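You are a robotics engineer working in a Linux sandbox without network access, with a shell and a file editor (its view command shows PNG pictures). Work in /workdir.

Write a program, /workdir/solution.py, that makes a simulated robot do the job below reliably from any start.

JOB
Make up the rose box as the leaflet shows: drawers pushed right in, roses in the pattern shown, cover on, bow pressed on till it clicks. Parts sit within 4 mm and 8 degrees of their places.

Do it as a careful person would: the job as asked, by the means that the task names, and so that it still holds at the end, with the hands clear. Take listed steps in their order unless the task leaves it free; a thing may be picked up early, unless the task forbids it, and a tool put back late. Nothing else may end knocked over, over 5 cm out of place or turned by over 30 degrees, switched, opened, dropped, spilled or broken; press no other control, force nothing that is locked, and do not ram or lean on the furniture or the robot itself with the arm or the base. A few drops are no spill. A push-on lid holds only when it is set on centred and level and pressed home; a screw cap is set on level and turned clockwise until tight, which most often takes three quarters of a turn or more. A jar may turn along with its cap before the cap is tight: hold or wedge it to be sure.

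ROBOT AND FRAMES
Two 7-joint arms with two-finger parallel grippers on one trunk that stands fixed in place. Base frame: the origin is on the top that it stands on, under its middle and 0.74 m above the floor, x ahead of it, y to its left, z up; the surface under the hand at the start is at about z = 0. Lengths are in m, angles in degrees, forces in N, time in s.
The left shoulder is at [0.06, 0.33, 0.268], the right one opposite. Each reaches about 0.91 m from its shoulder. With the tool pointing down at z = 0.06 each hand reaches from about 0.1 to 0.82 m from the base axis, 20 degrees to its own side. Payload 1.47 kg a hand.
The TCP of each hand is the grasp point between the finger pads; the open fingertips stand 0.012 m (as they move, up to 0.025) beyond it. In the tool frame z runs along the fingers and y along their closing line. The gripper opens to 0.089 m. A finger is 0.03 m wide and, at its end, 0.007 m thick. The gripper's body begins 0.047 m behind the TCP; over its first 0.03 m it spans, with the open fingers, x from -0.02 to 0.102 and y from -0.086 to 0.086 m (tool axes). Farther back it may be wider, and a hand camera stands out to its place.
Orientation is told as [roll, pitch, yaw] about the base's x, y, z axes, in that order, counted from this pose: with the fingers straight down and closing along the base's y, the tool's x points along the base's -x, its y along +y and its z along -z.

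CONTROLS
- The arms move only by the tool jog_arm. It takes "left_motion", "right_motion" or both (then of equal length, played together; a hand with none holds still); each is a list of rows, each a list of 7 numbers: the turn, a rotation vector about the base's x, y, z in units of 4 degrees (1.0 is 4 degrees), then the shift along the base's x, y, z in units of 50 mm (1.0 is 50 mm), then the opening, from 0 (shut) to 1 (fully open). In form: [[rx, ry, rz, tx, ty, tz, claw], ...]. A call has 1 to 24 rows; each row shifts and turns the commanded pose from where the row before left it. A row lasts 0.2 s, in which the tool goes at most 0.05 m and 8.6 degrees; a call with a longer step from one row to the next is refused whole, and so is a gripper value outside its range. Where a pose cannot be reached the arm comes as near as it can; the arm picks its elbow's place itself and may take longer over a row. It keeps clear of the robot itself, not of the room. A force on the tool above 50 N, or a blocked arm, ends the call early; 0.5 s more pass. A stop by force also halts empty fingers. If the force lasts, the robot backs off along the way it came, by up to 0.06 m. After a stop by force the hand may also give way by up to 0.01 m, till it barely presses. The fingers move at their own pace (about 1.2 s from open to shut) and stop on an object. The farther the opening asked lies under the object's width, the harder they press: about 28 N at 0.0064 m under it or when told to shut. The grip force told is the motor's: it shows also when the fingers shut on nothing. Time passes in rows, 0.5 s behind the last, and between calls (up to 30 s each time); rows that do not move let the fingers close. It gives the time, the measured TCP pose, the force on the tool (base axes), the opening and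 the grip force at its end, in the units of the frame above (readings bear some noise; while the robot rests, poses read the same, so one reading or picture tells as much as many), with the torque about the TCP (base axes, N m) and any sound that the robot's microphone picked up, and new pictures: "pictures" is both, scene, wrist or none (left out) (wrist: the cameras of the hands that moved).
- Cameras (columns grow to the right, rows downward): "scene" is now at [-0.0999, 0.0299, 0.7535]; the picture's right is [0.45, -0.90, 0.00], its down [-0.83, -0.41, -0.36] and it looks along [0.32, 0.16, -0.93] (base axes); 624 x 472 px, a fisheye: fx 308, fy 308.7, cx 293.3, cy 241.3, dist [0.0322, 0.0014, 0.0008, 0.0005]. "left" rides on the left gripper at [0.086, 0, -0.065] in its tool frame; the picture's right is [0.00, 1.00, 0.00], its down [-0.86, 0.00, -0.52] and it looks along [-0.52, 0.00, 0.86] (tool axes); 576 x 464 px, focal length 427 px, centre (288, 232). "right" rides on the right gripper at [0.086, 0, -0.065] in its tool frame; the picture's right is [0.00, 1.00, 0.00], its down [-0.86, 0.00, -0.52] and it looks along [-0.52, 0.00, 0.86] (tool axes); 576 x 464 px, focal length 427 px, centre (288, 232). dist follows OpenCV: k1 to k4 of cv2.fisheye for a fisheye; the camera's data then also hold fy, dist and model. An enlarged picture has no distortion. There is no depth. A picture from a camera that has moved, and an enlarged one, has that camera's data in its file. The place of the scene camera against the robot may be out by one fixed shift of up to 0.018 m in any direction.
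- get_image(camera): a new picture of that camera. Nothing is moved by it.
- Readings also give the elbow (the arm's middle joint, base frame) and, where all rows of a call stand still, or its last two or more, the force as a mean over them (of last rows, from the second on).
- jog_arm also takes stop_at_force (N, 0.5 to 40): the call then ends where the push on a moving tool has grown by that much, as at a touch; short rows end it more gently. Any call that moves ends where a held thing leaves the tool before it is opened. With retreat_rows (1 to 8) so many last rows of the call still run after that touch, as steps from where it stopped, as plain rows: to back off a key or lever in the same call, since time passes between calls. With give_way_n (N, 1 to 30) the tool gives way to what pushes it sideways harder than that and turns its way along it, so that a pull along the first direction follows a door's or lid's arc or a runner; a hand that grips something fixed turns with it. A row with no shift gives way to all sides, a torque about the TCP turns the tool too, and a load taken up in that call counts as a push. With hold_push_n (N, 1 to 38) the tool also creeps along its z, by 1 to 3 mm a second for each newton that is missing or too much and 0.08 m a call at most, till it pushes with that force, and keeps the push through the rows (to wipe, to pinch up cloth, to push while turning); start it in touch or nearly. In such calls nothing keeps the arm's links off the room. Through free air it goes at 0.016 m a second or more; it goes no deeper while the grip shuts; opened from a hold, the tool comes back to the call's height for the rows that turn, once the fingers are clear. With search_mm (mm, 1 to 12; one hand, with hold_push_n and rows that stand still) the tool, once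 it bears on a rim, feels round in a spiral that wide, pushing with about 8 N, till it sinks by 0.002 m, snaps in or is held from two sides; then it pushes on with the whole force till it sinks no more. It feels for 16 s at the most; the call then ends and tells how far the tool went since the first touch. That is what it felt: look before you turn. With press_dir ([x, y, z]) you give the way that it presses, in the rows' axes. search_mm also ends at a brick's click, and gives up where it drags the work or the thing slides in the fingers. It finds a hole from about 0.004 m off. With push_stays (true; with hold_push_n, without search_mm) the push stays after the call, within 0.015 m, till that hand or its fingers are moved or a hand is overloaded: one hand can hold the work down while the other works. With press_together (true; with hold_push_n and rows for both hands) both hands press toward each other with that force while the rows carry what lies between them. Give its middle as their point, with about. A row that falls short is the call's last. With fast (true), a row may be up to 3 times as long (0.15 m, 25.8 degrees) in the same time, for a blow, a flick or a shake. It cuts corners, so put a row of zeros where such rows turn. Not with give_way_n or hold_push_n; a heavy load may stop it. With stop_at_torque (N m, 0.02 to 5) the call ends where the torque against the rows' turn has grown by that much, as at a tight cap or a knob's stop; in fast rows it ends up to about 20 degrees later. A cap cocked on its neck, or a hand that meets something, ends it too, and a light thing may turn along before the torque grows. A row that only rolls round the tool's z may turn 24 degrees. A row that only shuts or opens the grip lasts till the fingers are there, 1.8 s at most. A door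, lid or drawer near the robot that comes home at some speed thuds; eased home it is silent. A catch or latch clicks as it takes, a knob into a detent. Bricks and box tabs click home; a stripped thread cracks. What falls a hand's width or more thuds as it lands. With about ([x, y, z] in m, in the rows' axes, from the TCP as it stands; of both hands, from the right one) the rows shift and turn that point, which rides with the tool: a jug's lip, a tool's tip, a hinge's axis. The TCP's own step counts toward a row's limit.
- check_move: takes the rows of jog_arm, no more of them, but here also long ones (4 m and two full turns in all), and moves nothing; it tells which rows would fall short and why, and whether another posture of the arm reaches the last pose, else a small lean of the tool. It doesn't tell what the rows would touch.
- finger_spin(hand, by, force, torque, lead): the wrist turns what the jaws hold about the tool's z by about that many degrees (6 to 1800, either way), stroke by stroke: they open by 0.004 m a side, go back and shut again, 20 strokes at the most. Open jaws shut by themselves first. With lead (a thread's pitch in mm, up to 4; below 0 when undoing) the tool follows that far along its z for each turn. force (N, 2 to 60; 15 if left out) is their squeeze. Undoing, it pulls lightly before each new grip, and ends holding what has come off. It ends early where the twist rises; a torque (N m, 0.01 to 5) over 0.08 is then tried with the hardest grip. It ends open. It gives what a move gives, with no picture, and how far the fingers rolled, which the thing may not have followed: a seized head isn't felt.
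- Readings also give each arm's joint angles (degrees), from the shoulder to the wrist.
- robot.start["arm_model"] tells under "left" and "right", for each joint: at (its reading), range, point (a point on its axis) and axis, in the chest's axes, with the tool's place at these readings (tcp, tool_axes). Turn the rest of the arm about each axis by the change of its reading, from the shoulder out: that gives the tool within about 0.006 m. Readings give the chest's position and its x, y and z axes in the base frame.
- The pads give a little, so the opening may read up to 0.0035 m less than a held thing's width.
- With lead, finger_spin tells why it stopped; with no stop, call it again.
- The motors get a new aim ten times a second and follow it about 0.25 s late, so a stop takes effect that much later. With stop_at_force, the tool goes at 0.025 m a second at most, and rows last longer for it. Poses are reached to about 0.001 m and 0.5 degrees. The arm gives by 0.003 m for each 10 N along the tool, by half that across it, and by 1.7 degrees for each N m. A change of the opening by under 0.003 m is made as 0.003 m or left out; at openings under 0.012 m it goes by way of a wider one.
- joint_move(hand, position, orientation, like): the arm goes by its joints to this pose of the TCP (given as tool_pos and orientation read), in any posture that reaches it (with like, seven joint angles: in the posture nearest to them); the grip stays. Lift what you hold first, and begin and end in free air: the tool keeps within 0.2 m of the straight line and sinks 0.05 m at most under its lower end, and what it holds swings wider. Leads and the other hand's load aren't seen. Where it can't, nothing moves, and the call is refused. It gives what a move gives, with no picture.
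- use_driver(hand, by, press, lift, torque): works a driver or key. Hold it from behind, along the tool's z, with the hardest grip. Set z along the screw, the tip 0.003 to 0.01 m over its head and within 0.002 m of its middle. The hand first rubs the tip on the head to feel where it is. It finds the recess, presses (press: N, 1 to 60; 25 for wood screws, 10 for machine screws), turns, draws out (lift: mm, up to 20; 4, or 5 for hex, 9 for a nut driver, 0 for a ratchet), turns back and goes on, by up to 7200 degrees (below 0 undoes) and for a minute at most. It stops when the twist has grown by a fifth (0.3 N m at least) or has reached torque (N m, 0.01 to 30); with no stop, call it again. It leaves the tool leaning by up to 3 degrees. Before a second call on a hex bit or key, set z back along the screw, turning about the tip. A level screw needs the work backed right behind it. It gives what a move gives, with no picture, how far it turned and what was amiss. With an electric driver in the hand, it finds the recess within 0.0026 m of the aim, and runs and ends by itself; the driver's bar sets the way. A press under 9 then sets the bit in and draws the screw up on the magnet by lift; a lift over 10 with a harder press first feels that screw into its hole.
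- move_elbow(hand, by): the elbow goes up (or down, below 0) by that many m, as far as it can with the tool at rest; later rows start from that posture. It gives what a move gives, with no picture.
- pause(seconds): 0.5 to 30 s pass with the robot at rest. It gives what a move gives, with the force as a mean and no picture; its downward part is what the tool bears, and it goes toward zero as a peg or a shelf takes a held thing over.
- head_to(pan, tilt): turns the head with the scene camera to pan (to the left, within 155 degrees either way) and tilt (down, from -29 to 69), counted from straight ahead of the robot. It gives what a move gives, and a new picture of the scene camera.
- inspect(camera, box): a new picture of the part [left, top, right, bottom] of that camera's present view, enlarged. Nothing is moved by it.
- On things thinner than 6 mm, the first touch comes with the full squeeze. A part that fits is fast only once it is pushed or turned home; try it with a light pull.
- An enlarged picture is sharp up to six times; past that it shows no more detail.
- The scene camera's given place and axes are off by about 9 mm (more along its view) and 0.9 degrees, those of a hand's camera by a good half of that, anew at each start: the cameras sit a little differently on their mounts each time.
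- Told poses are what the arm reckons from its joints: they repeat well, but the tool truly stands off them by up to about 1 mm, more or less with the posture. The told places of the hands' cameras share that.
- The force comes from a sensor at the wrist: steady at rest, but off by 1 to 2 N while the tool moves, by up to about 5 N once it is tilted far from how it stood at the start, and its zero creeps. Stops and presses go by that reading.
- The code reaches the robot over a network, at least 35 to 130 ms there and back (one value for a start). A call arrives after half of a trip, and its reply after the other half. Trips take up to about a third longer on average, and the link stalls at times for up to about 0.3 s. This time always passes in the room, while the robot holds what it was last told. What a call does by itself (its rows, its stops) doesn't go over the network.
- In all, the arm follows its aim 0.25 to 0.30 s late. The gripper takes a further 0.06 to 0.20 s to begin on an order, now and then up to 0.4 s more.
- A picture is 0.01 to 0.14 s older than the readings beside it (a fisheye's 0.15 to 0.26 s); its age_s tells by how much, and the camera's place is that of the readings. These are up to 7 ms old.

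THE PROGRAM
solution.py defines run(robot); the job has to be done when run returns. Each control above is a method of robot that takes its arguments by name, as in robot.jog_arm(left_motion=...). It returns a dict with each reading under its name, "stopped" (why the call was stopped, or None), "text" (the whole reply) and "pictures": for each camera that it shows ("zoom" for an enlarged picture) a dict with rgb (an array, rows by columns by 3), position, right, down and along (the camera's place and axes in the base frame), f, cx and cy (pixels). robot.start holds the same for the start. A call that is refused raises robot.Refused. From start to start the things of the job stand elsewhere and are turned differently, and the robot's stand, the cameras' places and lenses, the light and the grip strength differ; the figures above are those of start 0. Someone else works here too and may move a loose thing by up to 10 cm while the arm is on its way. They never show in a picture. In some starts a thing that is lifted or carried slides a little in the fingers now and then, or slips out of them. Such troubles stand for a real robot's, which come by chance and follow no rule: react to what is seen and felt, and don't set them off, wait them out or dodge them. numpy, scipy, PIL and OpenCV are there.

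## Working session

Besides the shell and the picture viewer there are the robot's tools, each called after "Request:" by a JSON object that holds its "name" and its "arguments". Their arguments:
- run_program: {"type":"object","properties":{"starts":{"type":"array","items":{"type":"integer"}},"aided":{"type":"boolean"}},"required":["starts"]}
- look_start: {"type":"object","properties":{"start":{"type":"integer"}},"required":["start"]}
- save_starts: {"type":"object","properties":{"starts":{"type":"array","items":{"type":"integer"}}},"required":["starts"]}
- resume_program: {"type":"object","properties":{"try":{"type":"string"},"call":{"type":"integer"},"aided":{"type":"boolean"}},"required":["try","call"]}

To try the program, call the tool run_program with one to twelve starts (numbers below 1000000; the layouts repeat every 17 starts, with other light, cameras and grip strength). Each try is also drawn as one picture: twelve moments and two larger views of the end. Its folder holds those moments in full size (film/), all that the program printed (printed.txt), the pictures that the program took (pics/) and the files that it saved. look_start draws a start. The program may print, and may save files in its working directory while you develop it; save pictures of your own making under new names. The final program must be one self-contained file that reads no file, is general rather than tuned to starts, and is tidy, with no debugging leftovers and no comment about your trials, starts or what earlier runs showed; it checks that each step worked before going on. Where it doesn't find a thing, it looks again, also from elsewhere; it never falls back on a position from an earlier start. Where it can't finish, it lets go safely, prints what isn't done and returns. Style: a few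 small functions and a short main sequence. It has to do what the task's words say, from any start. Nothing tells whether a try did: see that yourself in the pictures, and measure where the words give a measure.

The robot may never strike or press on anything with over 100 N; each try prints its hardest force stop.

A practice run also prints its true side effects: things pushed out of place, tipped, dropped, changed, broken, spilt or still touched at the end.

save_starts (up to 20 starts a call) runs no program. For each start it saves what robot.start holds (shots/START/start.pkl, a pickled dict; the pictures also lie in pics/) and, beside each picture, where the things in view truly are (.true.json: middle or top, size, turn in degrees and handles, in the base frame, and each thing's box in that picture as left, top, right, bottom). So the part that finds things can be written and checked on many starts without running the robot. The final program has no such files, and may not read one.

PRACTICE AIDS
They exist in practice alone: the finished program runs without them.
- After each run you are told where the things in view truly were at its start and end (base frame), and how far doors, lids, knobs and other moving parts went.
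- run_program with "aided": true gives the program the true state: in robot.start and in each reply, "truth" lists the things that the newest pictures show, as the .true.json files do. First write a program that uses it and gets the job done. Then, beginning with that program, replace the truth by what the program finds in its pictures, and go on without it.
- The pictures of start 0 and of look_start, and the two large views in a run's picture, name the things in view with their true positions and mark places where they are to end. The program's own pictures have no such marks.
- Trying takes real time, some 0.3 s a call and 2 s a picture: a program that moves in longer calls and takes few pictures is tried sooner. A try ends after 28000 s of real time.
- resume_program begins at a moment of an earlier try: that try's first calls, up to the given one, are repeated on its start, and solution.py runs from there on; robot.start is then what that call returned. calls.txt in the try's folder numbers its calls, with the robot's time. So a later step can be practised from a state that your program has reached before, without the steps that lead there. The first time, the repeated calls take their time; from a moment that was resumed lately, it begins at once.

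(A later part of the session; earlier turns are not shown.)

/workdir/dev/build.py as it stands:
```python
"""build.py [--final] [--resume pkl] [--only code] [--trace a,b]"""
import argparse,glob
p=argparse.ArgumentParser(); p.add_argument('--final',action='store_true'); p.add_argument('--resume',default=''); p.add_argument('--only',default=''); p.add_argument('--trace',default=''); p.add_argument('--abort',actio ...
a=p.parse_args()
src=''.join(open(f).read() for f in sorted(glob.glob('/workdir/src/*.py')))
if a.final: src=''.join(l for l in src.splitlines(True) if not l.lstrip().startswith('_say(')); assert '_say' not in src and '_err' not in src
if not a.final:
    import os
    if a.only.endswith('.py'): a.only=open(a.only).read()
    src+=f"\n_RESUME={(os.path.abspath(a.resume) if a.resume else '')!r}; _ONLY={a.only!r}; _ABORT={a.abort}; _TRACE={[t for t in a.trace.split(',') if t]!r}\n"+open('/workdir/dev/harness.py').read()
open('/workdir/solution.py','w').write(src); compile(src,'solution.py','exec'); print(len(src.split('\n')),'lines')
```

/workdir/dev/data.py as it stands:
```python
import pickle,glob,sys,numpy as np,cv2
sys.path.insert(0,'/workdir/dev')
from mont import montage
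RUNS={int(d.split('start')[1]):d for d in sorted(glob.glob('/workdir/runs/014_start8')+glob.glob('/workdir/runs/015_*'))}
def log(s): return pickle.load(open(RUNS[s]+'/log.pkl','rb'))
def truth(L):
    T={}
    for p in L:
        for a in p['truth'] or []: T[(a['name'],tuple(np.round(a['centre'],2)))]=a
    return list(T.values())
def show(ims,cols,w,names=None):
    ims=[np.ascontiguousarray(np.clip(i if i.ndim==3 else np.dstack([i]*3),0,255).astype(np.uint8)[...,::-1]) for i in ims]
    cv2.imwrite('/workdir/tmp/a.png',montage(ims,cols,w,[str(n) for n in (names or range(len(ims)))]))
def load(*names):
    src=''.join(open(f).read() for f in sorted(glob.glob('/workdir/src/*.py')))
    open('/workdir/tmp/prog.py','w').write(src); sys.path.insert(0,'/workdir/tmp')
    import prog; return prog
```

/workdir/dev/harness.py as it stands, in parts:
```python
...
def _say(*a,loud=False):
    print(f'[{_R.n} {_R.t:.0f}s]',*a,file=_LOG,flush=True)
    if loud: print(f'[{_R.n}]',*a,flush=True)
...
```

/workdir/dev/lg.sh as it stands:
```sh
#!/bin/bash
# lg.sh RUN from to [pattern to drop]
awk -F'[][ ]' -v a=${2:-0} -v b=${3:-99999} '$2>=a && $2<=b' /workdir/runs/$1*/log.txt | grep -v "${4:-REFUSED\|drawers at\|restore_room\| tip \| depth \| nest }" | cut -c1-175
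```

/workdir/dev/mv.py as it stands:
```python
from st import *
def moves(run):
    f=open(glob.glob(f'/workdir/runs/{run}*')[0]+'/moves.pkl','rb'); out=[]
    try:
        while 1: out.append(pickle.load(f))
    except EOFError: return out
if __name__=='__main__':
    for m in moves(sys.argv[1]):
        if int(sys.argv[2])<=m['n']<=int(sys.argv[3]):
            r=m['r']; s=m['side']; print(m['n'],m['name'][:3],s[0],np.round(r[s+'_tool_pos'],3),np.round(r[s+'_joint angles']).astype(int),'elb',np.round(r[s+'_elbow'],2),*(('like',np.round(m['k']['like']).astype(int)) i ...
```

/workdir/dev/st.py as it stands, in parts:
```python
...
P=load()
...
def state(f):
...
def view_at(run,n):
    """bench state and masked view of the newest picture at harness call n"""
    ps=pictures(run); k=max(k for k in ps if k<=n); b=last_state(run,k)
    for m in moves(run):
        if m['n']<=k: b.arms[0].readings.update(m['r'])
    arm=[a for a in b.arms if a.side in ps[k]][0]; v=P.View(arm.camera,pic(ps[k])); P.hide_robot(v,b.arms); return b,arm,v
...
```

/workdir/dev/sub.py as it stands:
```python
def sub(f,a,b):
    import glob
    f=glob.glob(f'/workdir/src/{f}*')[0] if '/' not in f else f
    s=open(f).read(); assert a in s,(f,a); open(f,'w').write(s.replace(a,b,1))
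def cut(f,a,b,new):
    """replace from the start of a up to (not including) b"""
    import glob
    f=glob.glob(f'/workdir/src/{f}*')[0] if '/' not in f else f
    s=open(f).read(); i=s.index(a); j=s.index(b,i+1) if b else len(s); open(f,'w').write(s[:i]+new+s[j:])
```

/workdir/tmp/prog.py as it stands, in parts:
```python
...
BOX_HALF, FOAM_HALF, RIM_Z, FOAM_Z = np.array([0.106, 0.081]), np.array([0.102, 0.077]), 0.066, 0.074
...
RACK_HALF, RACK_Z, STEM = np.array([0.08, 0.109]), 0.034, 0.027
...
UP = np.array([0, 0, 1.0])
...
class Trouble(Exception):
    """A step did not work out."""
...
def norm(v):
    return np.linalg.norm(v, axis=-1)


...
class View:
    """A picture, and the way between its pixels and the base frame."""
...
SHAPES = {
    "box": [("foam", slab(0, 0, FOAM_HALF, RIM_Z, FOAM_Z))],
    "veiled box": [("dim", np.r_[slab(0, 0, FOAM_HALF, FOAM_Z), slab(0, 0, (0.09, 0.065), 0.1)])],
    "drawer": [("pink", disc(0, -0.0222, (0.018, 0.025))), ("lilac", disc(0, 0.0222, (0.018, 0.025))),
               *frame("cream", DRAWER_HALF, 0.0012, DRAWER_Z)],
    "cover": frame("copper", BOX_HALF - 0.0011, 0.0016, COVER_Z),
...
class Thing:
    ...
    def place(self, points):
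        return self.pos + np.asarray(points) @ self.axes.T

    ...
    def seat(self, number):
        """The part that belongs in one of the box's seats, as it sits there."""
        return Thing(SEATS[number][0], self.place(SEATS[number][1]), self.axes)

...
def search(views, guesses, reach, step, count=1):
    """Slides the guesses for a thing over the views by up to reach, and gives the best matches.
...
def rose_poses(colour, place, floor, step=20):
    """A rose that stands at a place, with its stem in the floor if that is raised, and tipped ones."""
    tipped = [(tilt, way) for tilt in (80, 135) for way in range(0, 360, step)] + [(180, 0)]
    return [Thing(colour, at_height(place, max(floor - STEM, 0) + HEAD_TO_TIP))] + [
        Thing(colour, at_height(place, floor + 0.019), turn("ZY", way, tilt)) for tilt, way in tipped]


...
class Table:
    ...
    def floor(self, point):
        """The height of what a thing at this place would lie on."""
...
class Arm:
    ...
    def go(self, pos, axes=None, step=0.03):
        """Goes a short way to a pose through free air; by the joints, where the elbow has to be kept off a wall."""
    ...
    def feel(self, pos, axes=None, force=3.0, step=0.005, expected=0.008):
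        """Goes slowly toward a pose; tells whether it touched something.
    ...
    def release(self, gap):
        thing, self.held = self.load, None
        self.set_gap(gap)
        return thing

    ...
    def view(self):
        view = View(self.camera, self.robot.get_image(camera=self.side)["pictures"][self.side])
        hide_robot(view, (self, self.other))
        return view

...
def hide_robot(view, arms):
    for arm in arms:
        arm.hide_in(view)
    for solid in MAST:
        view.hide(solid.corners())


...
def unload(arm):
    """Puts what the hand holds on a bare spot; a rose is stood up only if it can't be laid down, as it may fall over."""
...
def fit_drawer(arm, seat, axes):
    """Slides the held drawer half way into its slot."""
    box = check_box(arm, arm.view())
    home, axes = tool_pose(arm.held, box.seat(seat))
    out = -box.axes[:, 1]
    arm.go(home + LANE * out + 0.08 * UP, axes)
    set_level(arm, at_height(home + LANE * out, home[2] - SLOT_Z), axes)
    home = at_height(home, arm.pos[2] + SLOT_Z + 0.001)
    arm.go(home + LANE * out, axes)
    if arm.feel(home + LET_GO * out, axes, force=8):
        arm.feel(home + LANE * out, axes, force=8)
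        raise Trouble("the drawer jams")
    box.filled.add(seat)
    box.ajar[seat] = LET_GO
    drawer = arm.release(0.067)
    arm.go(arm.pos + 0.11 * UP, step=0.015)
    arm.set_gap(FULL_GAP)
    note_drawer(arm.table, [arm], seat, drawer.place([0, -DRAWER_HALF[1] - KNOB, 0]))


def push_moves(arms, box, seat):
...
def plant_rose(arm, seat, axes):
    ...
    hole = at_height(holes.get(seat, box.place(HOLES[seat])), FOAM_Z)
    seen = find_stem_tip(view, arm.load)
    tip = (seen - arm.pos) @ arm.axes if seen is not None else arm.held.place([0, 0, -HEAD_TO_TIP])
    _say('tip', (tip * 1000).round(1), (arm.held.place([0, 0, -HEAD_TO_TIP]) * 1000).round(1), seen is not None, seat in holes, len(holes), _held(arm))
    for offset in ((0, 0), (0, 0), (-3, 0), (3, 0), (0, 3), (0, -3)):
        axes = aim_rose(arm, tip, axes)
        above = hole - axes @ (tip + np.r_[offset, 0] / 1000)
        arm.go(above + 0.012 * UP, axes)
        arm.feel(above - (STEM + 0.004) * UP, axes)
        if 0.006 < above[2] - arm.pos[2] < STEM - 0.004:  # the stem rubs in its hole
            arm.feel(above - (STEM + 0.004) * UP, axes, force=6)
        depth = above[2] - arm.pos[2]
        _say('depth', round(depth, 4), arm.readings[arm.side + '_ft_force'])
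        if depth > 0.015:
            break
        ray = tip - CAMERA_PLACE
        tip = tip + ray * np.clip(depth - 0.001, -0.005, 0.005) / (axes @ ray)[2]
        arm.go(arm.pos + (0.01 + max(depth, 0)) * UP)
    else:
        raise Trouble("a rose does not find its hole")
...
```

View /workdir/tmp/a.png

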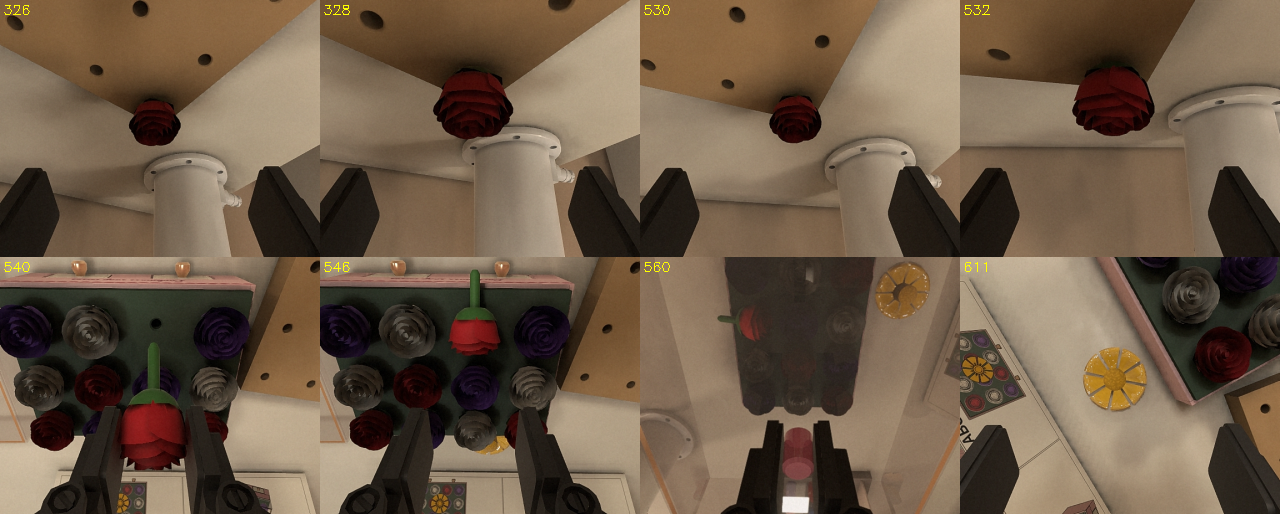

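```bash
cd /workdir; sed -n 1,197p src/16_things.py
```

```text
# ---------------------------------------------------------------- things

def disc(x, y, *rings):
    """Points on level circles, each given as (radius, z)."""
    circle = turn("Z", np.arange(0, 360, 15))[:, :, 0]
    return np.concatenate([radius * circle + [x, y, z] for radius, z in rings])


def slab(x, y, half, *heights):
    return np.array([[x + sx * half[0], y + sy * half[1], z] for sx in (-1, 1) for sy in (-1, 1) for z in heights])


def frame(channel, half, width, z):
    """The four sides of a level rim."""
    return [(channel, slab(*s * way * (half - width), np.where(way, width, half), z)) for way in np.eye(2) for s in (-1, 1)]


def rose_shape(colour):
    return [("green", disc(0, 0, (0.002, -HEAD_TO_TIP), (0.0033, -0.044), (0.0033, -0.019))),
            ("green", disc(0, 0, (0.005, -0.02), (0.012, -0.016), (0.0152, -0.011))),
            (colour, disc(0, 0, (0.0155, -0.011), (0.0198, -0.001), (0.0195, 0.008), (0.012, HEAD_TO_TOP)))]


COLOURS = ("red", "white", "purple")
NAMES = {"drawer": "drawer", "cover": "cover", "bow": "bow", **{colour: colour + " rose" for colour in COLOURS}}
SHEET = turn("Y", 30.5) @ np.array([[0, 0, 1], [0, 1, 0], [1, 0, 0]])  # from (up the leaflet, to its left, 0)

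# What each kind looks like: convex parts in its own axes, each with the channel that shows it.
SHAPES = {
    "box": [("foam", slab(0, 0, FOAM_HALF, RIM_Z, FOAM_Z))],
    "veiled box": [("dim", np.r_[slab(0, 0, FOAM_HALF, FOAM_Z), slab(0, 0, (0.09, 0.065), 0.1)])],
    "drawer": [("pink", disc(0, -0.0222, (0.018, 0.025))), ("lilac", disc(0, 0.0222, (0.018, 0.025))),
               *frame("cream", DRAWER_HALF, 0.0012, DRAWER_Z)],
    "cover": frame("copper", BOX_HALF - 0.0011, 0.0016, COVER_Z),
    "peg": [("peg", disc(0, 0, (0.0062, PEG_Z - 0.003), (0.0062, PEG_Z - 0.001)))],
    "bow": [("yellow", disc(0, 0, (BOW_RADIUS, 0.001), (BOW_RADIUS - 0.002, 0.01)))],
    "rack": [("brown", slab(0, 0, RACK_HALF, 0, RACK_Z))],
    "leaflet": [("ink", part @ SHEET.T) for part in (
        slab(0.0425, -0.101, (0.0315, 0.041), 0), disc(0.048, 0.098, (0.036, 0)), disc(0.126, 0.147, (0.03, 0)),
        disc(0.125, 0.048, (0.028, 0)), slab(0.116, -0.052, (0.026, 0.049), 0))],
    **{colour: rose_shape(colour) for colour in COLOURS},
}

# What room each kind takes: blocks in its own axes, each as (middle, half sizes, radius).
BODIES = {
    "box": [((0, 0, 0), (*BOX_HALF, FOAM_Z), 0)],
    "drawer": [((0, 0, 0), (*DRAWER_HALF, DRAWER_Z), 0), ((0, -0.056, 0.015), (0, 0, 0), 0.007)],
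    "cover": [((0, 0, 0), (*BOX_HALF, COVER_Z), 0), ((0, 0, 0.06), (0, 0, 0.007), 0.007)],
    "bow": [((0, 0, 0), (0.022, 0.022, 0), 0.013), ((0, 0, 0), (0, 0, 0.018), 0.012)],
    "rack": [((0, 0, 0), (*RACK_HALF, RACK_Z), 0)],
    "lane": [((0, 0, 0), (0.04, 0.064, DRAWER_Z), 0)],
    **dict.fromkeys(COLOURS, [((0, 0, 0), (0, 0, 0), HEAD_RADIUS), ((0, 0, -0.03), (0, 0, 0.012), 0.0035)]),
}

# How well a match must score in a close picture to count as the thing.
LEAST_SCORE = {"rack": 0.32, "cover": 0.2, "drawer": 0.32, "bow": 0.45, "red": 0.5, "purple": 0.5, "white": 0.42}


@dataclass(eq=False)
class Thing:
    """Something on the table. Its place is the middle of its foot, or of its head for a rose."""
    kind: str
    pos: np.ndarray
    axes: np.ndarray = field(default_factory=lambda: np.eye(3))
    score: float = 0.0
    filled: set = field(default_factory=set)  # of the box: the seats that have their parts
    ajar: dict = field(default_factory=dict)  # of the box: by how much drawers still stand out of their seats

    yaw = property(lambda self: heading(self.axes[:, 0]))
    tilt = property(lambda self: np.degrees(np.arccos(self.axes[2, 2].clip(-1, 1))))
    is_rose = property(lambda self: self.kind in COLOURS)

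    def place(self, points):
        return self.pos + np.asarray(points) @ self.axes.T

    def local(self, points):
        return (points - self.pos) @ self.axes

    def turned(self, angle):
        return replace(self, axes=turn("Z", angle) @ self.axes)

    def moved(self, shift):
        return replace(self, pos=self.pos + shift)

    def carried(self, pos, axes):
        """The thing, given in the axes of a pose, in the base frame."""
        return replace(self, pos=pos + axes @ self.pos, axes=axes @ self.axes)

    def seen_from(self, pos, axes):
        """The thing in the axes of a pose."""
        return self.carried(-pos @ axes, axes.T)

    def seat(self, number):
        """The part that belongs in one of the box's seats, as it sits there."""
        return Thing(SEATS[number][0], self.place(SEATS[number][1]), self.axes)

    def contents(self):
        return [self.seat(number) for number in self.filled]

    def open_seats(self, seats):
        return [number for number in seats if number not in self.filled]

    def parts(self):
        if COVER in self.filled:
            return Thing("veiled box", self.pos, self.axes).parts() + self.seat(COVER).parts()
        heads = [(None, part.parts()[-1][1]) for part in self.contents() if part.is_rose]
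        return [(channel, self.place(points)) for channel, points in SHAPES[self.kind]] + heads

    def channels(self):
        return {channel for channel, _ in self.parts() if channel}

    def solids(self):
        if self.kind == "leaflet":
            return [Block(self.place(SHEET @ [0.148, 0, 0]), (0.152, 0.21, 0.003), self.axes @ SHEET)]
        berth = 0.007 if self.is_rose and self.pos[2] < 0.05 else 0  # a loose rose topples or rolls at a touch
        own = [Block(self.place(middle), half, self.axes, radius + berth) for middle, half, radius in BODIES[self.kind]]
        return own + [solid for part in self.contents() for solid in part.solids()[:1 if part.is_rose else 2]]

    def balls(self):
        """The thing itself as balls, kept off the level it stands on."""
        if self.is_rose:
            return placed(np.array([[0, 0, 0, HEAD_RADIUS - 0.003], [0, 0, -0.035, 0.003]]), self.pos, self.axes)
        (_, half, radius), *others = BODIES[self.kind]
        plan = lattice(np.add(half[:2], radius) - 0.008, 0.025)
        levels = [np.c_[plan + z * UP, np.full(len(plan), 0.008)] for z in np.arange(0.016, max(half[2], 0.02), 0.027)]
        return placed(np.vstack(levels + [[*middle, radius] for middle, _, radius in others if middle[2]]),
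                      self.pos, self.axes)


# ---------------------------------------------------------------- finding things in pictures

def edges(image):
    """Positive just inside the bright parts of an image, negative just outside."""
    return -cv2.Laplacian(cv2.GaussianBlur(image, (0, 0), 1.5), cv2.CV_32F)


def draw(view, thing, z, count, step):
    """How a thing would look on a level grid round it, for each of its channels."""
    images = {channel: np.zeros((2 * (2 * count + 1),) * 2, np.uint8) for channel in thing.channels()}
    toward = view.eye - thing.pos
    for channel, points in sorted(thing.parts(), key=lambda part: (part[0] is None, part[1].mean(0) @ toward)):
        cells = 2 * ((view.onto(points, z) - thing.pos)[:, 1::-1] / step + count) + 0.5
        hull = cv2.convexHull(np.round(16 * cells).astype(np.int32))
        for name, image in images.items():
            cv2.fillConvexPoly(image, hull, 255 * (name == channel), cv2.LINE_8, 4)
    return {name: cv2.resize(image / np.float32(255), None, fx=0.5, fy=0.5, interpolation=cv2.INTER_AREA)
            for name, image in images.items()}


def search(views, guesses, reach, step, count=1):
    """Slides the guesses for a thing over the views by up to reach, and gives the best matches.

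    The guesses share their x and y. A match scores 1 if all its outline is there.
    """
    first = guesses[0]
    points = np.concatenate([points for guess in guesses for _, points in guess.parts()])
    z, span = points[:, 2].mean(), int(reach / step) + 1
    size = int(max(abs(view.onto(points, z) - first.pos)[:, :2].max() for view in views) / step) + 6
    grid = square(at_height(first.pos, z), span + size, step)
    seen = [cv2.erode(view.sample("seen", grid), np.ones((5, 5))) for view in views]
    maps = [{name: edges(view.sample(name, grid)) * mask for name in first.channels()}
            for view, mask in zip(views, seen)]
    scores, weights = np.zeros((len(guesses), 2 * span + 1, 2 * span + 1), np.float32), np.zeros(len(guesses))
    for (i, guess), (view, shown) in product(enumerate(guesses), zip(views, maps)):
        for name, image in draw(view, guess, z, size, step).items():
            scores[i] += cv2.matchTemplate(shown[name], image, cv2.TM_CCORR)
            weights[i] += (edges(image) * image).sum()
    shifts = square(np.zeros(3), span, step)
    odds = np.array([0.85 if 100 < guess.tilt < 170 else 1 for guess in guesses])  # a rose seldom rests on its rim
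    scores *= (odds / np.sqrt(weights * weights.mean()))[:, None, None].astype(np.float32)
    best, matches = scores.max(0), []
    for _ in range(count):
        row, column = np.array(np.unravel_index(best[1:-1, 1:-1].argmax(), (2 * span - 1,) * 2)) + 1
        i = scores[:, row, column].argmax()
        between = [np.clip((high - low) / max(2 * (2 * middle - low - high), 1e-6), -0.5, 0.5) for low, middle, high in
                   (scores[i, row - 1:row + 2, column], scores[i, row, column - 1:column + 2])]
        matches.append(replace(guesses[i].moved(shifts[row, column] + step * np.r_[between, 0]),
                               score=float(scores[i, row, column] * np.sqrt(weights.mean() / weights[i]))))
        best[norm(shifts - shifts[row, column]) < 0.03] = -1
    return matches


def find(view, thing, reach, yaws, count=1):
    """The best matches for a thing, at any of the yaws and anywhere within reach."""
    return search([view], [thing.turned(yaw) for yaw in yaws], reach, 0.003, count)


def refine(views, thing, reach=0.025):
    """A thing's place and yaw, from a guess that is within a few degrees."""
    spread = np.arange(-6, 7) * {"bow": 0, "peg": 0, "drawer": 3}.get(thing.kind, 1)
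    rough = search(views, [thing.turned(angle) for angle in np.unique(spread)], reach, 0.002)[0]
    fine = search(views, [rough.turned(angle) for angle in np.unique(spread / 5)], 0.004, 0.0008)[0]
    return replace(fine, score=rough.score)
```

```bash
cd /workdir; python3 - <<'EOF'
import re,glob,numpy as np
D=[];PL={}
for f in sorted(glob.glob('runs/03[5-8]*/log.txt')):
    kind=None;last=None;tip=None
    for l in open(f):
        m=re.search(r'hover (red|white|purple)',l)
        if m: kind=m.group(1)
        m=re.search(r'\] tip \[(.*?)\] \[(.*?)\] (\w+)',l)
        if m: tip=(np.linalg.norm(np.array(m.group(1).split(),float)-np.array(m.group(2).split(),float)),m.group(3))
        m=re.search(r'depth (\S+)',l)
        if m: last=float(m.group(1))
        m=re.search(r'\[(\d+) .*planted (\S+) (\S+)',l)
        if m: D.append((last,f[5:-8],int(m.group(1)),tip,float(m.group(3)))); PL.setdefault(kind,[]).append((float(m.group(3)),float(m.group(2))))
d=np.array([x[0] for x in D]); print(len(d),np.percentile(d,[0,1,5,50,95,99,100]))
print([x for x in D if x[0]>0.0295 or x[0]<0.024])
print('far tips',[(x[1],x[2],round(x[3][0]),x[3][1],x[0]) for x in D if x[3][0]>8 or x[3][1]!='True'])
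for k,v in PL.items(): v=np.array(v); print(k,np.percentile(v[:,0],[0,2,10,50]),np.percentile(v[:,1],[50,98,100]))
EOF
```

```text
264 [0.0172   0.024726 0.026215 0.0271   0.028085 0.029037 0.0309  ]
[(0.0309, '038_start19', 546, (np.float64(28.523849670056812), 'True'), 0.54), (0.0172, '038_start23', 371, (np.float64(6.422616289332565), 'True'), 0.93)]
far tips [('036_start0', 235, 8, 'True', 0.0248), ('036_start7', 232, 0, 'False', 0.0276), ('036_start7', 250, 0, 'False', 0.0273), ('036_start7', 286, 0, 'False', 0.0274), ('036_start7', 341, 0, 'False', 0.0276), ('036_start7', 395, 0, 'False', 0.0273), ('037_start33', 390, 0, 'False', 0.0259), ('038_start18', 209, 0, 'False', 0.0274), ('038_start19', 546, 29, 'True', 0.0309), ('038_start20', 604, 13, 'True', 0.0255), ('038_start22', 424, 0, 'False', 0.0275), ('038_start22', 443, 0, 'False', 0.0285), ('038_start22', 461, 0, 'False', 0.027), ('038_start24', 178, 0, 'False', 0.0275), ('038_start24', 196, 0, 'False', 0.027), ('038_start24', 233, 0, 'False', 0.028), ('038_start24', 287, 0, 'False', 0.0277), ('038_start24', 341, 0, 'False', 0.0277), ('038_start25', 481, 13, 'True', 0.0253), ('038_start25', 577, 0, 'False', 0.027), ('038_start25', 613, 0, 'False', 0.0276), ('038_start25', 667, 0, 'False', 0.0272), ('038_start25', 703, 0, 'False', 0.0271), ('038_start25', 739, 0, 'False', 0.0268)]
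red [0.54   0.7922 0.861  0.945 ] [1.15  2.526 2.7  ]
purple [0.69   0.7622 0.827  0.94  ] [0.9 2.1 2.3]
white [0.52   0.5848 0.667  0.78  ] [1.05 3.2  3.7 ]
```

```bash
cd /workdir/dev && cat > ed.py <<'EOF'
from sub import *
sub('16','''        return [(channel, self.place(points)) for channel, points in SHAPES[self.kind]] + heads''','''        planted = self.is_rose and self.tilt < 1 and self.pos[2] > 0.05  # its stem is in a hole
        return [(channel, self.place(points)) for channel, points in SHAPES[self.kind][int(planted):]] + heads''')
EOF
cat > k23.py <<'EOF'
from st import *
for spec in sys.argv[1:]:
    run,n=spec.split(':'); b,arm,v=view_at(run,int(n))
    g=[t for t in b.table.things if t.kind=='red'][0]
    ps=P.rose_poses('red',g.pos,b.table.floor(g.pos))
    a=P.search([v],ps[:1],0.02,0.002)[0]; l=P.search([v],ps[1:],0.02,0.002)[0]; c=P.search([v],ps,0.02,0.002)[0]
    print(spec,'standing',round(a.score,2),'lying',round(l.score,2),'best tilt',round(c.tilt),round(c.score,2))
EOF
python3 k23.py 038_start19:326 038_start19:414 038_start19:511 038_start19:530; python3 ed.py && python3 build.py --abort && python3 k23.py 038_start19:326 038_start19:414 038_start19:511 038_start19:530
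```

```text
038_start19:326 standing 0.69 lying 0.77 best tilt 80 0.78
038_start19:414 standing 0.74 lying 0.79 best tilt 80 0.79
038_start19:511 standing 0.71 lying 0.8 best tilt 80 0.77
038_start19:530 standing 0.77 lying 0.84 best tilt 80 0.83
2257 lines
038_start19:326 standing 0.82 lying 0.77 best tilt 0 0.82
038_start19:414 standing 0.86 lying 0.79 best tilt 0 0.86
038_start19:511 standing 0.83 lying 0.8 best tilt 0 0.86
038_start19:530 standing 0.91 lying 0.84 best tilt 0 0.9
```

```bash
cd /workdir/dev && cat > k24.py <<'EOF'
from st import *
out=[]
for d in sorted(glob.glob('/workdir/runs/03[678]*')):
    run=d.split('/')[-1]; seat=None
    for l in open(d+'/log.txt'):
        m=re.match(r'\[(\d+) .*planted',l)
        if not m: continue
        n=int(m.group(1))
        try: b,arm,v=view_at(run,n)
        except Exception as e: continue
        arm.held=None; v=P.View(arm.camera,v.picture); P.hide_robot(v,b.arms)
        fs=[f for f in glob.glob(d+'/state_*.pkl') if int(f.split('state_')[1].split('_')[0])==n]
        if not fs: continue
        box=state(fs[0]).table.box; new=box.filled-b.table.box.filled
        if len(new)!=1: continue
        s=box.seat(new.pop()); ps=P.rose_poses(s.kind,s.pos,P.FOAM_Z,30)
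        a=P.search([v],ps[:1],0.02,0.002)[0]; ly=P.search([v],ps[1:],0.02,0.002)[0]; c=P.search([v],ps,0.02,0.002)[0]
        out.append((a.score/ly.score,run,n,s.kind,round(a.score,2),round(ly.score,2),round(c.tilt),round(1000*P.norm(a.pos-s.pos),1)))
out.sort(); print(len(out))
for o in out[:14]: print(round(o[0],2),*o[1:])
print('lying wins',[o[1:4] for o in out if o[6]>0])
EOF
time python3 k24.py
```

```text
0
lying wins []
real	0m16.156s
user	0m13.760s
sys	0m0.627s
```

```bash
cd /workdir/dev && ls ../runs/038_start19 | head -40 | tr '\n' ' '; grep -n "pickle.dump\|def _checkpoint" -B3 -A3 harness.py | head -50
```

```text
calls.txt film film.png log.txt moves.pkl pics printed.txt shots.txt solution.py state_0_survey.pkl state_122_fetch.pkl state_122_restore_room.pkl state_140_fetch.pkl state_158_fetch.pkl state_176_fetch.pkl state_194_fetch.pkl state_212_fetch.pkl state_230_fetch.pkl state_248_fetch.pkl state_266_fetch.pkl state_284_fetch.pkl state_302_fetch.pkl state_322_fetch.pkl state_329_fetch.pkl state_337_fetch.pkl state_344_fetch.pkl state_351_fetch.pkl state_358_fetch.pkl state_365_fetch.pkl state_372_fetch.pkl state_379_fetch.pkl state_386_fetch.pkl state_392_fetch.pkl state_398_survey.pkl state_412_fetch.pkl state_412_restore_room.pkl state_412_surveyed.pkl state_417_fetch.pkl state_423_fetch.pkl state_429_fetch.pkl 80-        B=Thing('box',np.array(b[0]['centre']),turn('Z',b[0]['yaw'])); d=[B.local(np.array(a['centre'])) for a in _R.last if a['name']=='soap drawer']
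81-        d=[round(float(1000*(p[1]+0.0375)),1) for p in d if abs(p[0])<0.06 and abs(p[1])<0.07]
82-        if d: _say('drawers at',d)
83:def _checkpoint(name):
84-    if name not in globals(): return
85-    f=globals()[name]
86-    def g(bench,*a,**k):
```

```bash
cd /workdir/dev && sed -i 's/new=box.filled-b.table.box.filled/new=box.filled-last_state(run,n-1).table.box.filled/' k24.py && time python3 k24.py
```

```text
264
0.63 038_start19 546 red 0.57 0.89 80 1.3
1.26 038_start24 233 red 0.84 0.67 0 0.8
1.27 036_start14 312 purple 0.81 0.64 0 0.8
1.27 038_start25 703 purple 0.84 0.66 0 1.8
1.28 038_start22 406 purple 0.9 0.71 0 1.6
1.28 036_start0 307 purple 0.76 0.6 0 0.7
1.28 038_start24 251 purple 0.78 0.61 0 1.3
1.28 036_start7 395 purple 0.88 0.69 0 1.2
1.28 038_start17 293 red 0.96 0.75 0 1.6
1.29 037_start17 249 red 0.95 0.73 0 1.4
1.29 038_start23 238 purple 0.82 0.64 0 0.8
1.29 038_start17 313 red 0.95 0.74 0 1.8
1.3 038_start17 331 purple 0.95 0.73 0 1.1
1.31 038_start22 461 red 0.83 0.64 0 2.0
lying wins [('038_start19', 546, 'red')]
real	0m43.587s
user	0m38.341s
sys	0m1.002s
```

```bash
cd /workdir/dev && cat > ed.py <<'EOF'
from sub import *
sub('16','''    odds = np.array([0.85 if 100 < guess.tilt < 170 else 1 for guess in guesses])  # a rose seldom rests on its rim
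''','''    odds = np.array([0.85 if 100 < guess.tilt < 170 or guess.tilt > 10 and guess.pos[2] > 0.04 else 1
                     for guess in guesses])  # a rose seldom rests on its rim, or lies on top of something
''')
sub('50','''    box.filled.add(seat)
    arm.release(0.042)
    arm.go(arm.pos + 0.04 * UP, step=0.01)
    arm.go(*sighting)
    rose = search([arm.view()], [box.seat(seat)], 0.02, 0.0015)[0]
    _say('planted', round(1000 * norm(rose.pos - box.seat(seat).pos), 1), round(rose.score, 2))
    if rose.score < 0.3 or norm(rose.pos - box.seat(seat).pos) > 0.007:
''','''    if not touched:
        arm.go(*sighting)
        unload(arm)
        raise Trouble("a rose sits askew in the fingers")
    box.filled.add(seat)
    arm.release(0.042)
    arm.go(arm.pos + 0.04 * UP, step=0.01)
    arm.go(*sighting)
    goal = box.seat(seat)
    rose = search([arm.view()], rose_poses(goal.kind, goal.pos, FOAM_Z, 30), 0.02, 0.0015)[0]
    _say('planted', round(1000 * norm(rose.pos - goal.pos), 1), round(rose.score, 2), rose.tilt)
    if rose.tilt > 1 or rose.score < 0.3 or norm(rose.pos - goal.pos) > 0.007:
''')
sub('50','''        arm.feel(above - (STEM + 0.004) * UP, axes)
        if 0.006 < above[2] - arm.pos[2] < STEM - 0.004:  # the stem rubs in its hole
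            arm.feel(above - (STEM + 0.004) * UP, axes, force=6)
''','''        below = above - (STEM + 0.006) * UP
        touched = arm.feel(below, axes, expected=0.01)
        if 0.006 < above[2] - arm.pos[2] < STEM - 0.004:  # the stem rubs in its hole
            arm.feel(below, axes, force=6, expected=0.01)
''')
EOF
python3 ed.py && python3 build.py --abort; bash lg.sh 038_start25 0 470 | cut -c1-200 | grep -v "planted\|== fetch" | head -70
```

```text
2264 lines
[54 91s] surveyed walls [0.71, 0.85, 2.0] missing {} real 91s
[54 91s] == make_room real 91 cpu 11
[54 91s] room 5.4 [0. 0. 0.] [cover(0.243,0.100,0.000 y-7 s0.49)<1.4,-2.5 -1.6>] left 3
[54 91s] set aside cover(0.243,0.100,0.000 y-7 s0.49)<1.4,-2.5 -1.6> left [ 0.13 -0.15  0.  ] 2.1 180
[58 105s] hover cover(0.243,0.101,0.000 y-7 s0.35)<1.2,-1.9 -1.6> [ 0.0013 -0.0017  0.    ] 0.82
[68 151s] TROUBLE the place for the cover is not free | put_down:1531 < <genexpr>:1589 < unload:1589 < set_aside:1580
[105 217s] surveyed walls [0.71, 0.85, 2.0] missing {'white': 1} real 277s
[105 217s] == make_room real 277 cpu 57
[105 217s] room 6.5 [-0.045 -0.09   0.   ] [] right 24
[116 251s]    text: stopped in row 3 (right hand): the held thing left the tool; the commanded pose is now the measured one
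[141 291s] plan drawer(0.420,0.106,0.000 y175 s0.65)<1.2,1.3 -0.4> right 13 3.2 180
[148 304s] hover drawer(0.419,0.104,0.000 y175 s0.66)<0.3,-0.0 -0.4> [-0.0006 -0.0002  0.    ] 0.45
[155 316s] check_box 0.0026 0.28
[165 336s] drawer out 0.0405 0.0011
[175 356s] drawer out -0.0001 -0.0019
[175 356s] plan drawer(0.499,0.075,0.000 y-180 s0.60)<1.2,0.9 0.0> right 12 4.0 180
[181 361s] hover drawer(0.500,0.074,0.000 y-179 s0.70)<1.5,-0.2 0.6> [-0.0005  0.0001  0.    ] 0.62
[196 392s] plan drawer(0.470,0.130,0.000 y0 s0.00)<0.0,-0.5 0.0> right 12 6.3 180
[203 406s] hover drawer(0.470,0.130,0.000 y-1 s0.72)<0.2,-0.6 -0.6> [-0.0002 -0.001   0.    ] 0.49
[216 438s] plan drawer(0.470,0.130,0.000 y0 s0.00)<1.0,-0.5 0.0> right 12 7.3 156
[223 459s] TROUBLE the right arm was held up | go:880 < hover:1490 < take:1500 < fetch:2057
[255 514s] surveyed walls [0.71, 0.85, 2.0] missing {} real 611s
[255 514s] == make_room real 611 cpu 96
[255 514s] room 3.2 [ 0.   -0.06  0.  ] [] right 18
[265 543s]    text: stopped in row 3 (right hand): the held thing left the tool; the commanded pose is now the measured one
[278 561s] plan drawer(0.470,0.131,0.000 y0 s0.56)<1.3,0.5 0.0> right 12 2.6 180
[284 567s] hover drawer(0.470,0.131,0.000 y-1 s0.70)<1.2,0.3 -0.6> [-0.0004  0.0005  0.    ] 0.47
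[293 580s]    text: heard: thud
[293 580s]    text: stopped (right hand): the held thing left the tool; the commanded pose is now the measured one
[293 580s] TROUBLE the right hand has lost hold of the drawer | call:844 < swing:1010 < <genexpr>:1061 < travel:1061
[331 640s] surveyed walls [0.71, 0.85, 2.0] missing {'white': 1} real 763s
[331 640s] == make_room real 763 cpu 121
[331 640s] room 2.1 [0.03 0.   0.  ] [] right 5
[344 663s] plan drawer(0.471,0.133,0.000 y-7 s0.64)<1.3,0.5 0.0> right 12 2.5 180
[350 669s] hover drawer(0.471,0.132,0.000 y-7 s0.72)<1.6,-0.0 0.0> [-0.0004  0.0002  0.    ] 0.5
[357 679s] check_box 0.0013 0.28
[367 699s] drawer out 0.043 0.001
[377 719s] drawer out -0.0001 0.0021
[396 760s] plan purple(0.424,0.334,0.019 y84 t80 s0.67)<0.8,1.4 t80> left 2 6.0 160
[401 769s] hover purple(0.423,0.334,0.019 y84 t80 s0.71)<-1.0,1.5 t80> [0.0006 0.0003 0.    ] 0.75
[409 783s] TROUBLE the box has been moved | plant_rose:1765 < fit:2034 < fetch:2057
[431 815s]    text: stopped (right hand): the force on the tool passed its limit at 66 N (the readings are from after the stop); the commanded pose is now the measured one
[431 815s] TROUBLE the right arm was held up | swing:1017 < <genexpr>:1061 < travel:1061 < begin:1103
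```

```bash
cd /workdir/dev; python3 mv.py 038_start25 62 69; python3 mv.py 038_start25 219 223;  python3 mv.py 038_start25 426 433; bash lg.sh 038_start25 432 500 | cut -c1-200 | head -8; cat ../runs/038_start25/surveys.txt | cut -c1-900 | head -3
```

```text
62 jog l [0.244 0.1   0.152] [ 30 -32  21 157  14  53  34] elb [-0.05  0.37  0.54] [ 0.   0.  -2.5] 0.0141 
63 jog l [0.243 0.1   0.192] [ 30 -36  20 153  13  62  34] elb [-0.06  0.38  0.53] [-0.3  0.3 -2.7] 0.0141 
64 joi l [0.421 0.233 0.438] [ 17 -30   3 115 -10  80  24] elb [-0.04  0.36  0.55] like [ 19 -30   2 115 -10  80  25] 
65 joi l [ 0.176 -0.052  0.365] [ 70 -15   2 110   1  85 -17] elb [0.05 0.35 0.56] like [ 73 -15   0 110   0  85 -16] 
66 joi l [ 0.17  -0.03   0.192] [ 35 -19  36 139  13  57 -28] elb [-0.    0.34  0.56] like [ 34 -19  36 139  14  57 -28] 
67 jog l [ 0.17  -0.03   0.101] [ 33  -7  40 146   8  40 -23] elb [0.05 0.3  0.56] [-0.3 -0.1 -2.5] 0.0141 STOP
68 jog l [ 0.17 -0.03  0.1 ] [ 33  -7  40 146   7  39 -23] elb [0.05 0.3  0.56] [-0.1  0.1 -2.3] 0.0141 STOP
69 jog l [ 0.17 -0.03  0.2 ] [ 36 -20  35 138  13  59 -28] elb [-0.01  0.34  0.56] [ 0.  -0.2 -2.6] 0.0141 
219 joi r [0.47  0.102 0.143] [ 32  30  18  92 -10  60 142] elb [ 0.21 -0.22  0.5 ] like [ 30  30  21  92 -12  60 144] 
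220 jog r [0.47  0.102 0.143] [ 32  30  18  92 -10  60 142] elb [ 0.21 -0.22  0.5 ] [-0.3  0.  -0.4] 0.0888 
222 jog r [0.468 0.087 0.069] [ 15  30  28 115   6  25 124] elb [ 0.23 -0.26  0.5 ] [-0.7 -0.9 -4.1] 0.0884 
223 jog r [0.472 0.096 0.075] [ 10  31  34 117  11  20 118] elb [ 0.24 -0.27  0.5 ] [ 0.  -1.3 -0.9] 0.0888 
426 joi r [ 0.195 -0.063  0.283] [  46  -26   21  130   -3   87 -136] elb [-0.01 -0.38  0.55] like [  44  -26   22  130   -2   87 -136] 
427 joi r [ 0.48  -0.277  0.402] [ 14 -16   2 108 -17  81 -94] elb [ 0.03 -0.34  0.56] like [ 11 -16   5 109 -16  81 -94] 
428 joi r [ 0.454 -0.193  0.17 ] [  10   11    0  113   18   79 -148] elb [ 0.17 -0.31  0.55] like [  11   11   -2  113   18   80 -148] 
430 joi r [ 0.46  -0.329  0.365] [   0  -15    0  110    0   85 -148] elb [ 0.04 -0.33  0.57] like [   0  -15    0  110    0   85 -148] 
431 joi r [ 0.646 -0.41   0.189] [ -19   26   14   90   -6   64 -155] elb [ 0.23 -0.37  0.51] like [ -20   27   14   91   -7   62 -154] STOP
432 jog r [ 0.646 -0.409  0.191] [ -19   25   14   91   -6   64 -155] elb [ 0.22 -0.37  0.51] [-3.4  0.5  4.5] 0.0888 STOP
433 joi r [ 0.416 -0.535  0.41 ] [ -23  -11   -6   99   -1   92 -134] elb [ 0.05 -0.33  0.57] like [ -23  -11   -6   99   -1   92 -134] 
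[471 875s] surveyed walls [0.71, 0.85, 2.0] missing {'white': 3} real 1026s
[481 894s] planted 1.2 0.95
[481 894s] == fetch [0 1 3] real 1044 cpu 147
[481 894s] plan red(0.134,0.640,0.046 y0 s0.50)<0.9,-0.2 t0> left 3 0.7 180
[486 900s] hover red(0.132,0.640,0.046 y0 s0.86)<-0.6,-0.2 t0> [-0.0012  0.0007  0.    ] 0.82
[499 919s] planted 0.9 0.93
[499 919s] == fetch [0 1] real 1066 cpu 148
[499 919s] plan red(0.376,0.671,0.046 y0 s0.50)<11.5,59.7 t0> left 0 4.8 165
box(0.278,0.306,0.000 y5 s0.92)<0.5,-1.7 -1.9> rack(0.336,0.554,0.000 y-92 s0.53)<1.2,1.0 -1.6> cover(0.243,0.100,0.000 y-7 s0.49)<1.4,-2.5 -1.6> drawer(0.499,0.074,0.000 y179 s0.71)<1.5,-1.4 -1.2> drawer(0.420,0.106,0.000 y174 s0.72)<1.9,1.1 -1.0> bow(0.469,0.305,0.000 y0 s0.77)<1.8,-0.1> purple(0.364,0.495,0.053 y0 s0.97)<0.3,-0.4 t0> purple(0.306,0.496,0.053 y0 s0.97)<0.2,1.1 t0> purple(0.122,0.491,0.046 y0 s0.88)<1.6,-1.1 t0> purple(0.425,0.333,0.019 y84 t80 s0.77)<1.8,0.7 t80> red(0.368,0.611,0.053 y0 s0.91)<3.7,0.3 t0> red(0.281,0.715,0.046 y0 s0.88)<-0.1,1.3 t0> red(0.134,0.640,0.046 y0 s0.88)<0.9,-0.2 t0> red(0.493,0.610,0.046 y0 s0.78)<-0.1,-0.4 t0> white(0.249,0.555,0.053 y0 s0.84)<1.3,2.0 t0> white(0.307,0.553,0.053 y0 s0.81)<1.2,0.1 t0> white(0.365,0.553,0.053 y0 s0.78)<1.2,0.2 t0> white(0.425,0.552,0.053 y0 s0.77)<3.3,-1.5 t0> leaflet(0.563,0.355,0.000 y1 s0.47)
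box(0.279,0.308,0.000 y6 s0.89)<0.6,-0.0 -0.7> rack(0.336,0.554,0.000 y-92 s0.32)<1.2,1.0 -1.6> drawer(0.499,0.075,0.000 y-180 s0.60)<1.2,-0.1 0.0> drawer(0.420,0.106,0.000 y175 s0.65)<1.2,1.3 -0.4> bow(0.469,0.305,0.000 y0 s0.85)<1.8,0.2> purple(0.371,0.511,0.046 y0 s0.74)<6.9,15.8 t0> purple(0.425,0.334,0.019 y84 t80 s0.77)<1.5,1.5 t80> purple(0.306,0.496,0.053 y0 s0.50)<0.2,1.1 t0> purple(0.122,0.491,0.046 y0 s0.50)<1.6,-1.1 t0> red(0.369,0.631,0.046 y0 s0.76)<5.1,20.1 t0> red(0.497,0.623,0.046 y0 s0.72)<3.5,13.3 t0> red(0.281,0.715,0.046 y0 s0.50)<-0.1,1.3 t0> red(0.134,0.640,0.046 y0 s0.50)<0.9,-0.2 t0> white(0.436,0.575,0.046 y0 s0.57)<13.9,21.6 t0> white(0.333,0.585,0.019 y-150 t80 s0.51)<-18.9,-19.1 t0> white(0.249,0.555,0.053 y0 s0.42)<1.3,2.0 t0> leaflet(0.569,0.361,0.000 y1 s0.41)
box(0.242,0.233,0.000 y-4 s0.89)<0.6,0.8 0.1> rack(0.336,0.554,0.000 y-92 s0.32)<1.2,1.0 -1.6> drawer(0.470,0.131,0.000 y0 s0.56)<1.3,0.5 0.0> bow(0.469,0.305,0.000 y0 s0.84)<1.6,-0.1> purple(0.424,0.334,0.019 y84 t80 s0.66)<0.9,1.2 t80> purple(0.371,0.511,0.046 y0 s0.50)<6.9,15.8 t0> purple(0.306,0.496,0.053 y0 s0.50)<0.2,1.1 t0> purple(0.122,0.491,0.046 y0 s0.50)<1.6,-1.1 t0> red(0.372,0.647,0.046 y0 s0.75)<7.5,36.2 t0> red(0.503,0.640,0.046 y0 s0.71)<9.9,30.5 t0> red(0.281,0.715,0.046 y0 s0.50)<-0.1,1.3 t0> red(0.134,0.640,0.046 y0 s0.50)<0.9,-0.2 t0> white(0.440,0.591,0.046 y0 s0.55)<17.9,38.0 t0> white(0.374,0.583,0.046 y0 s0.54)<9.6,-27.9 t0> white(0.333,0.585,0.019 y-150 t80 s0.42)<-18.9,-19.1 t0> white(0.249,0.555,0.053 y0 s0.42)<1.3,2.0 t0> leaflet(0.568,0.364,0.000 y2 s0.34)
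```

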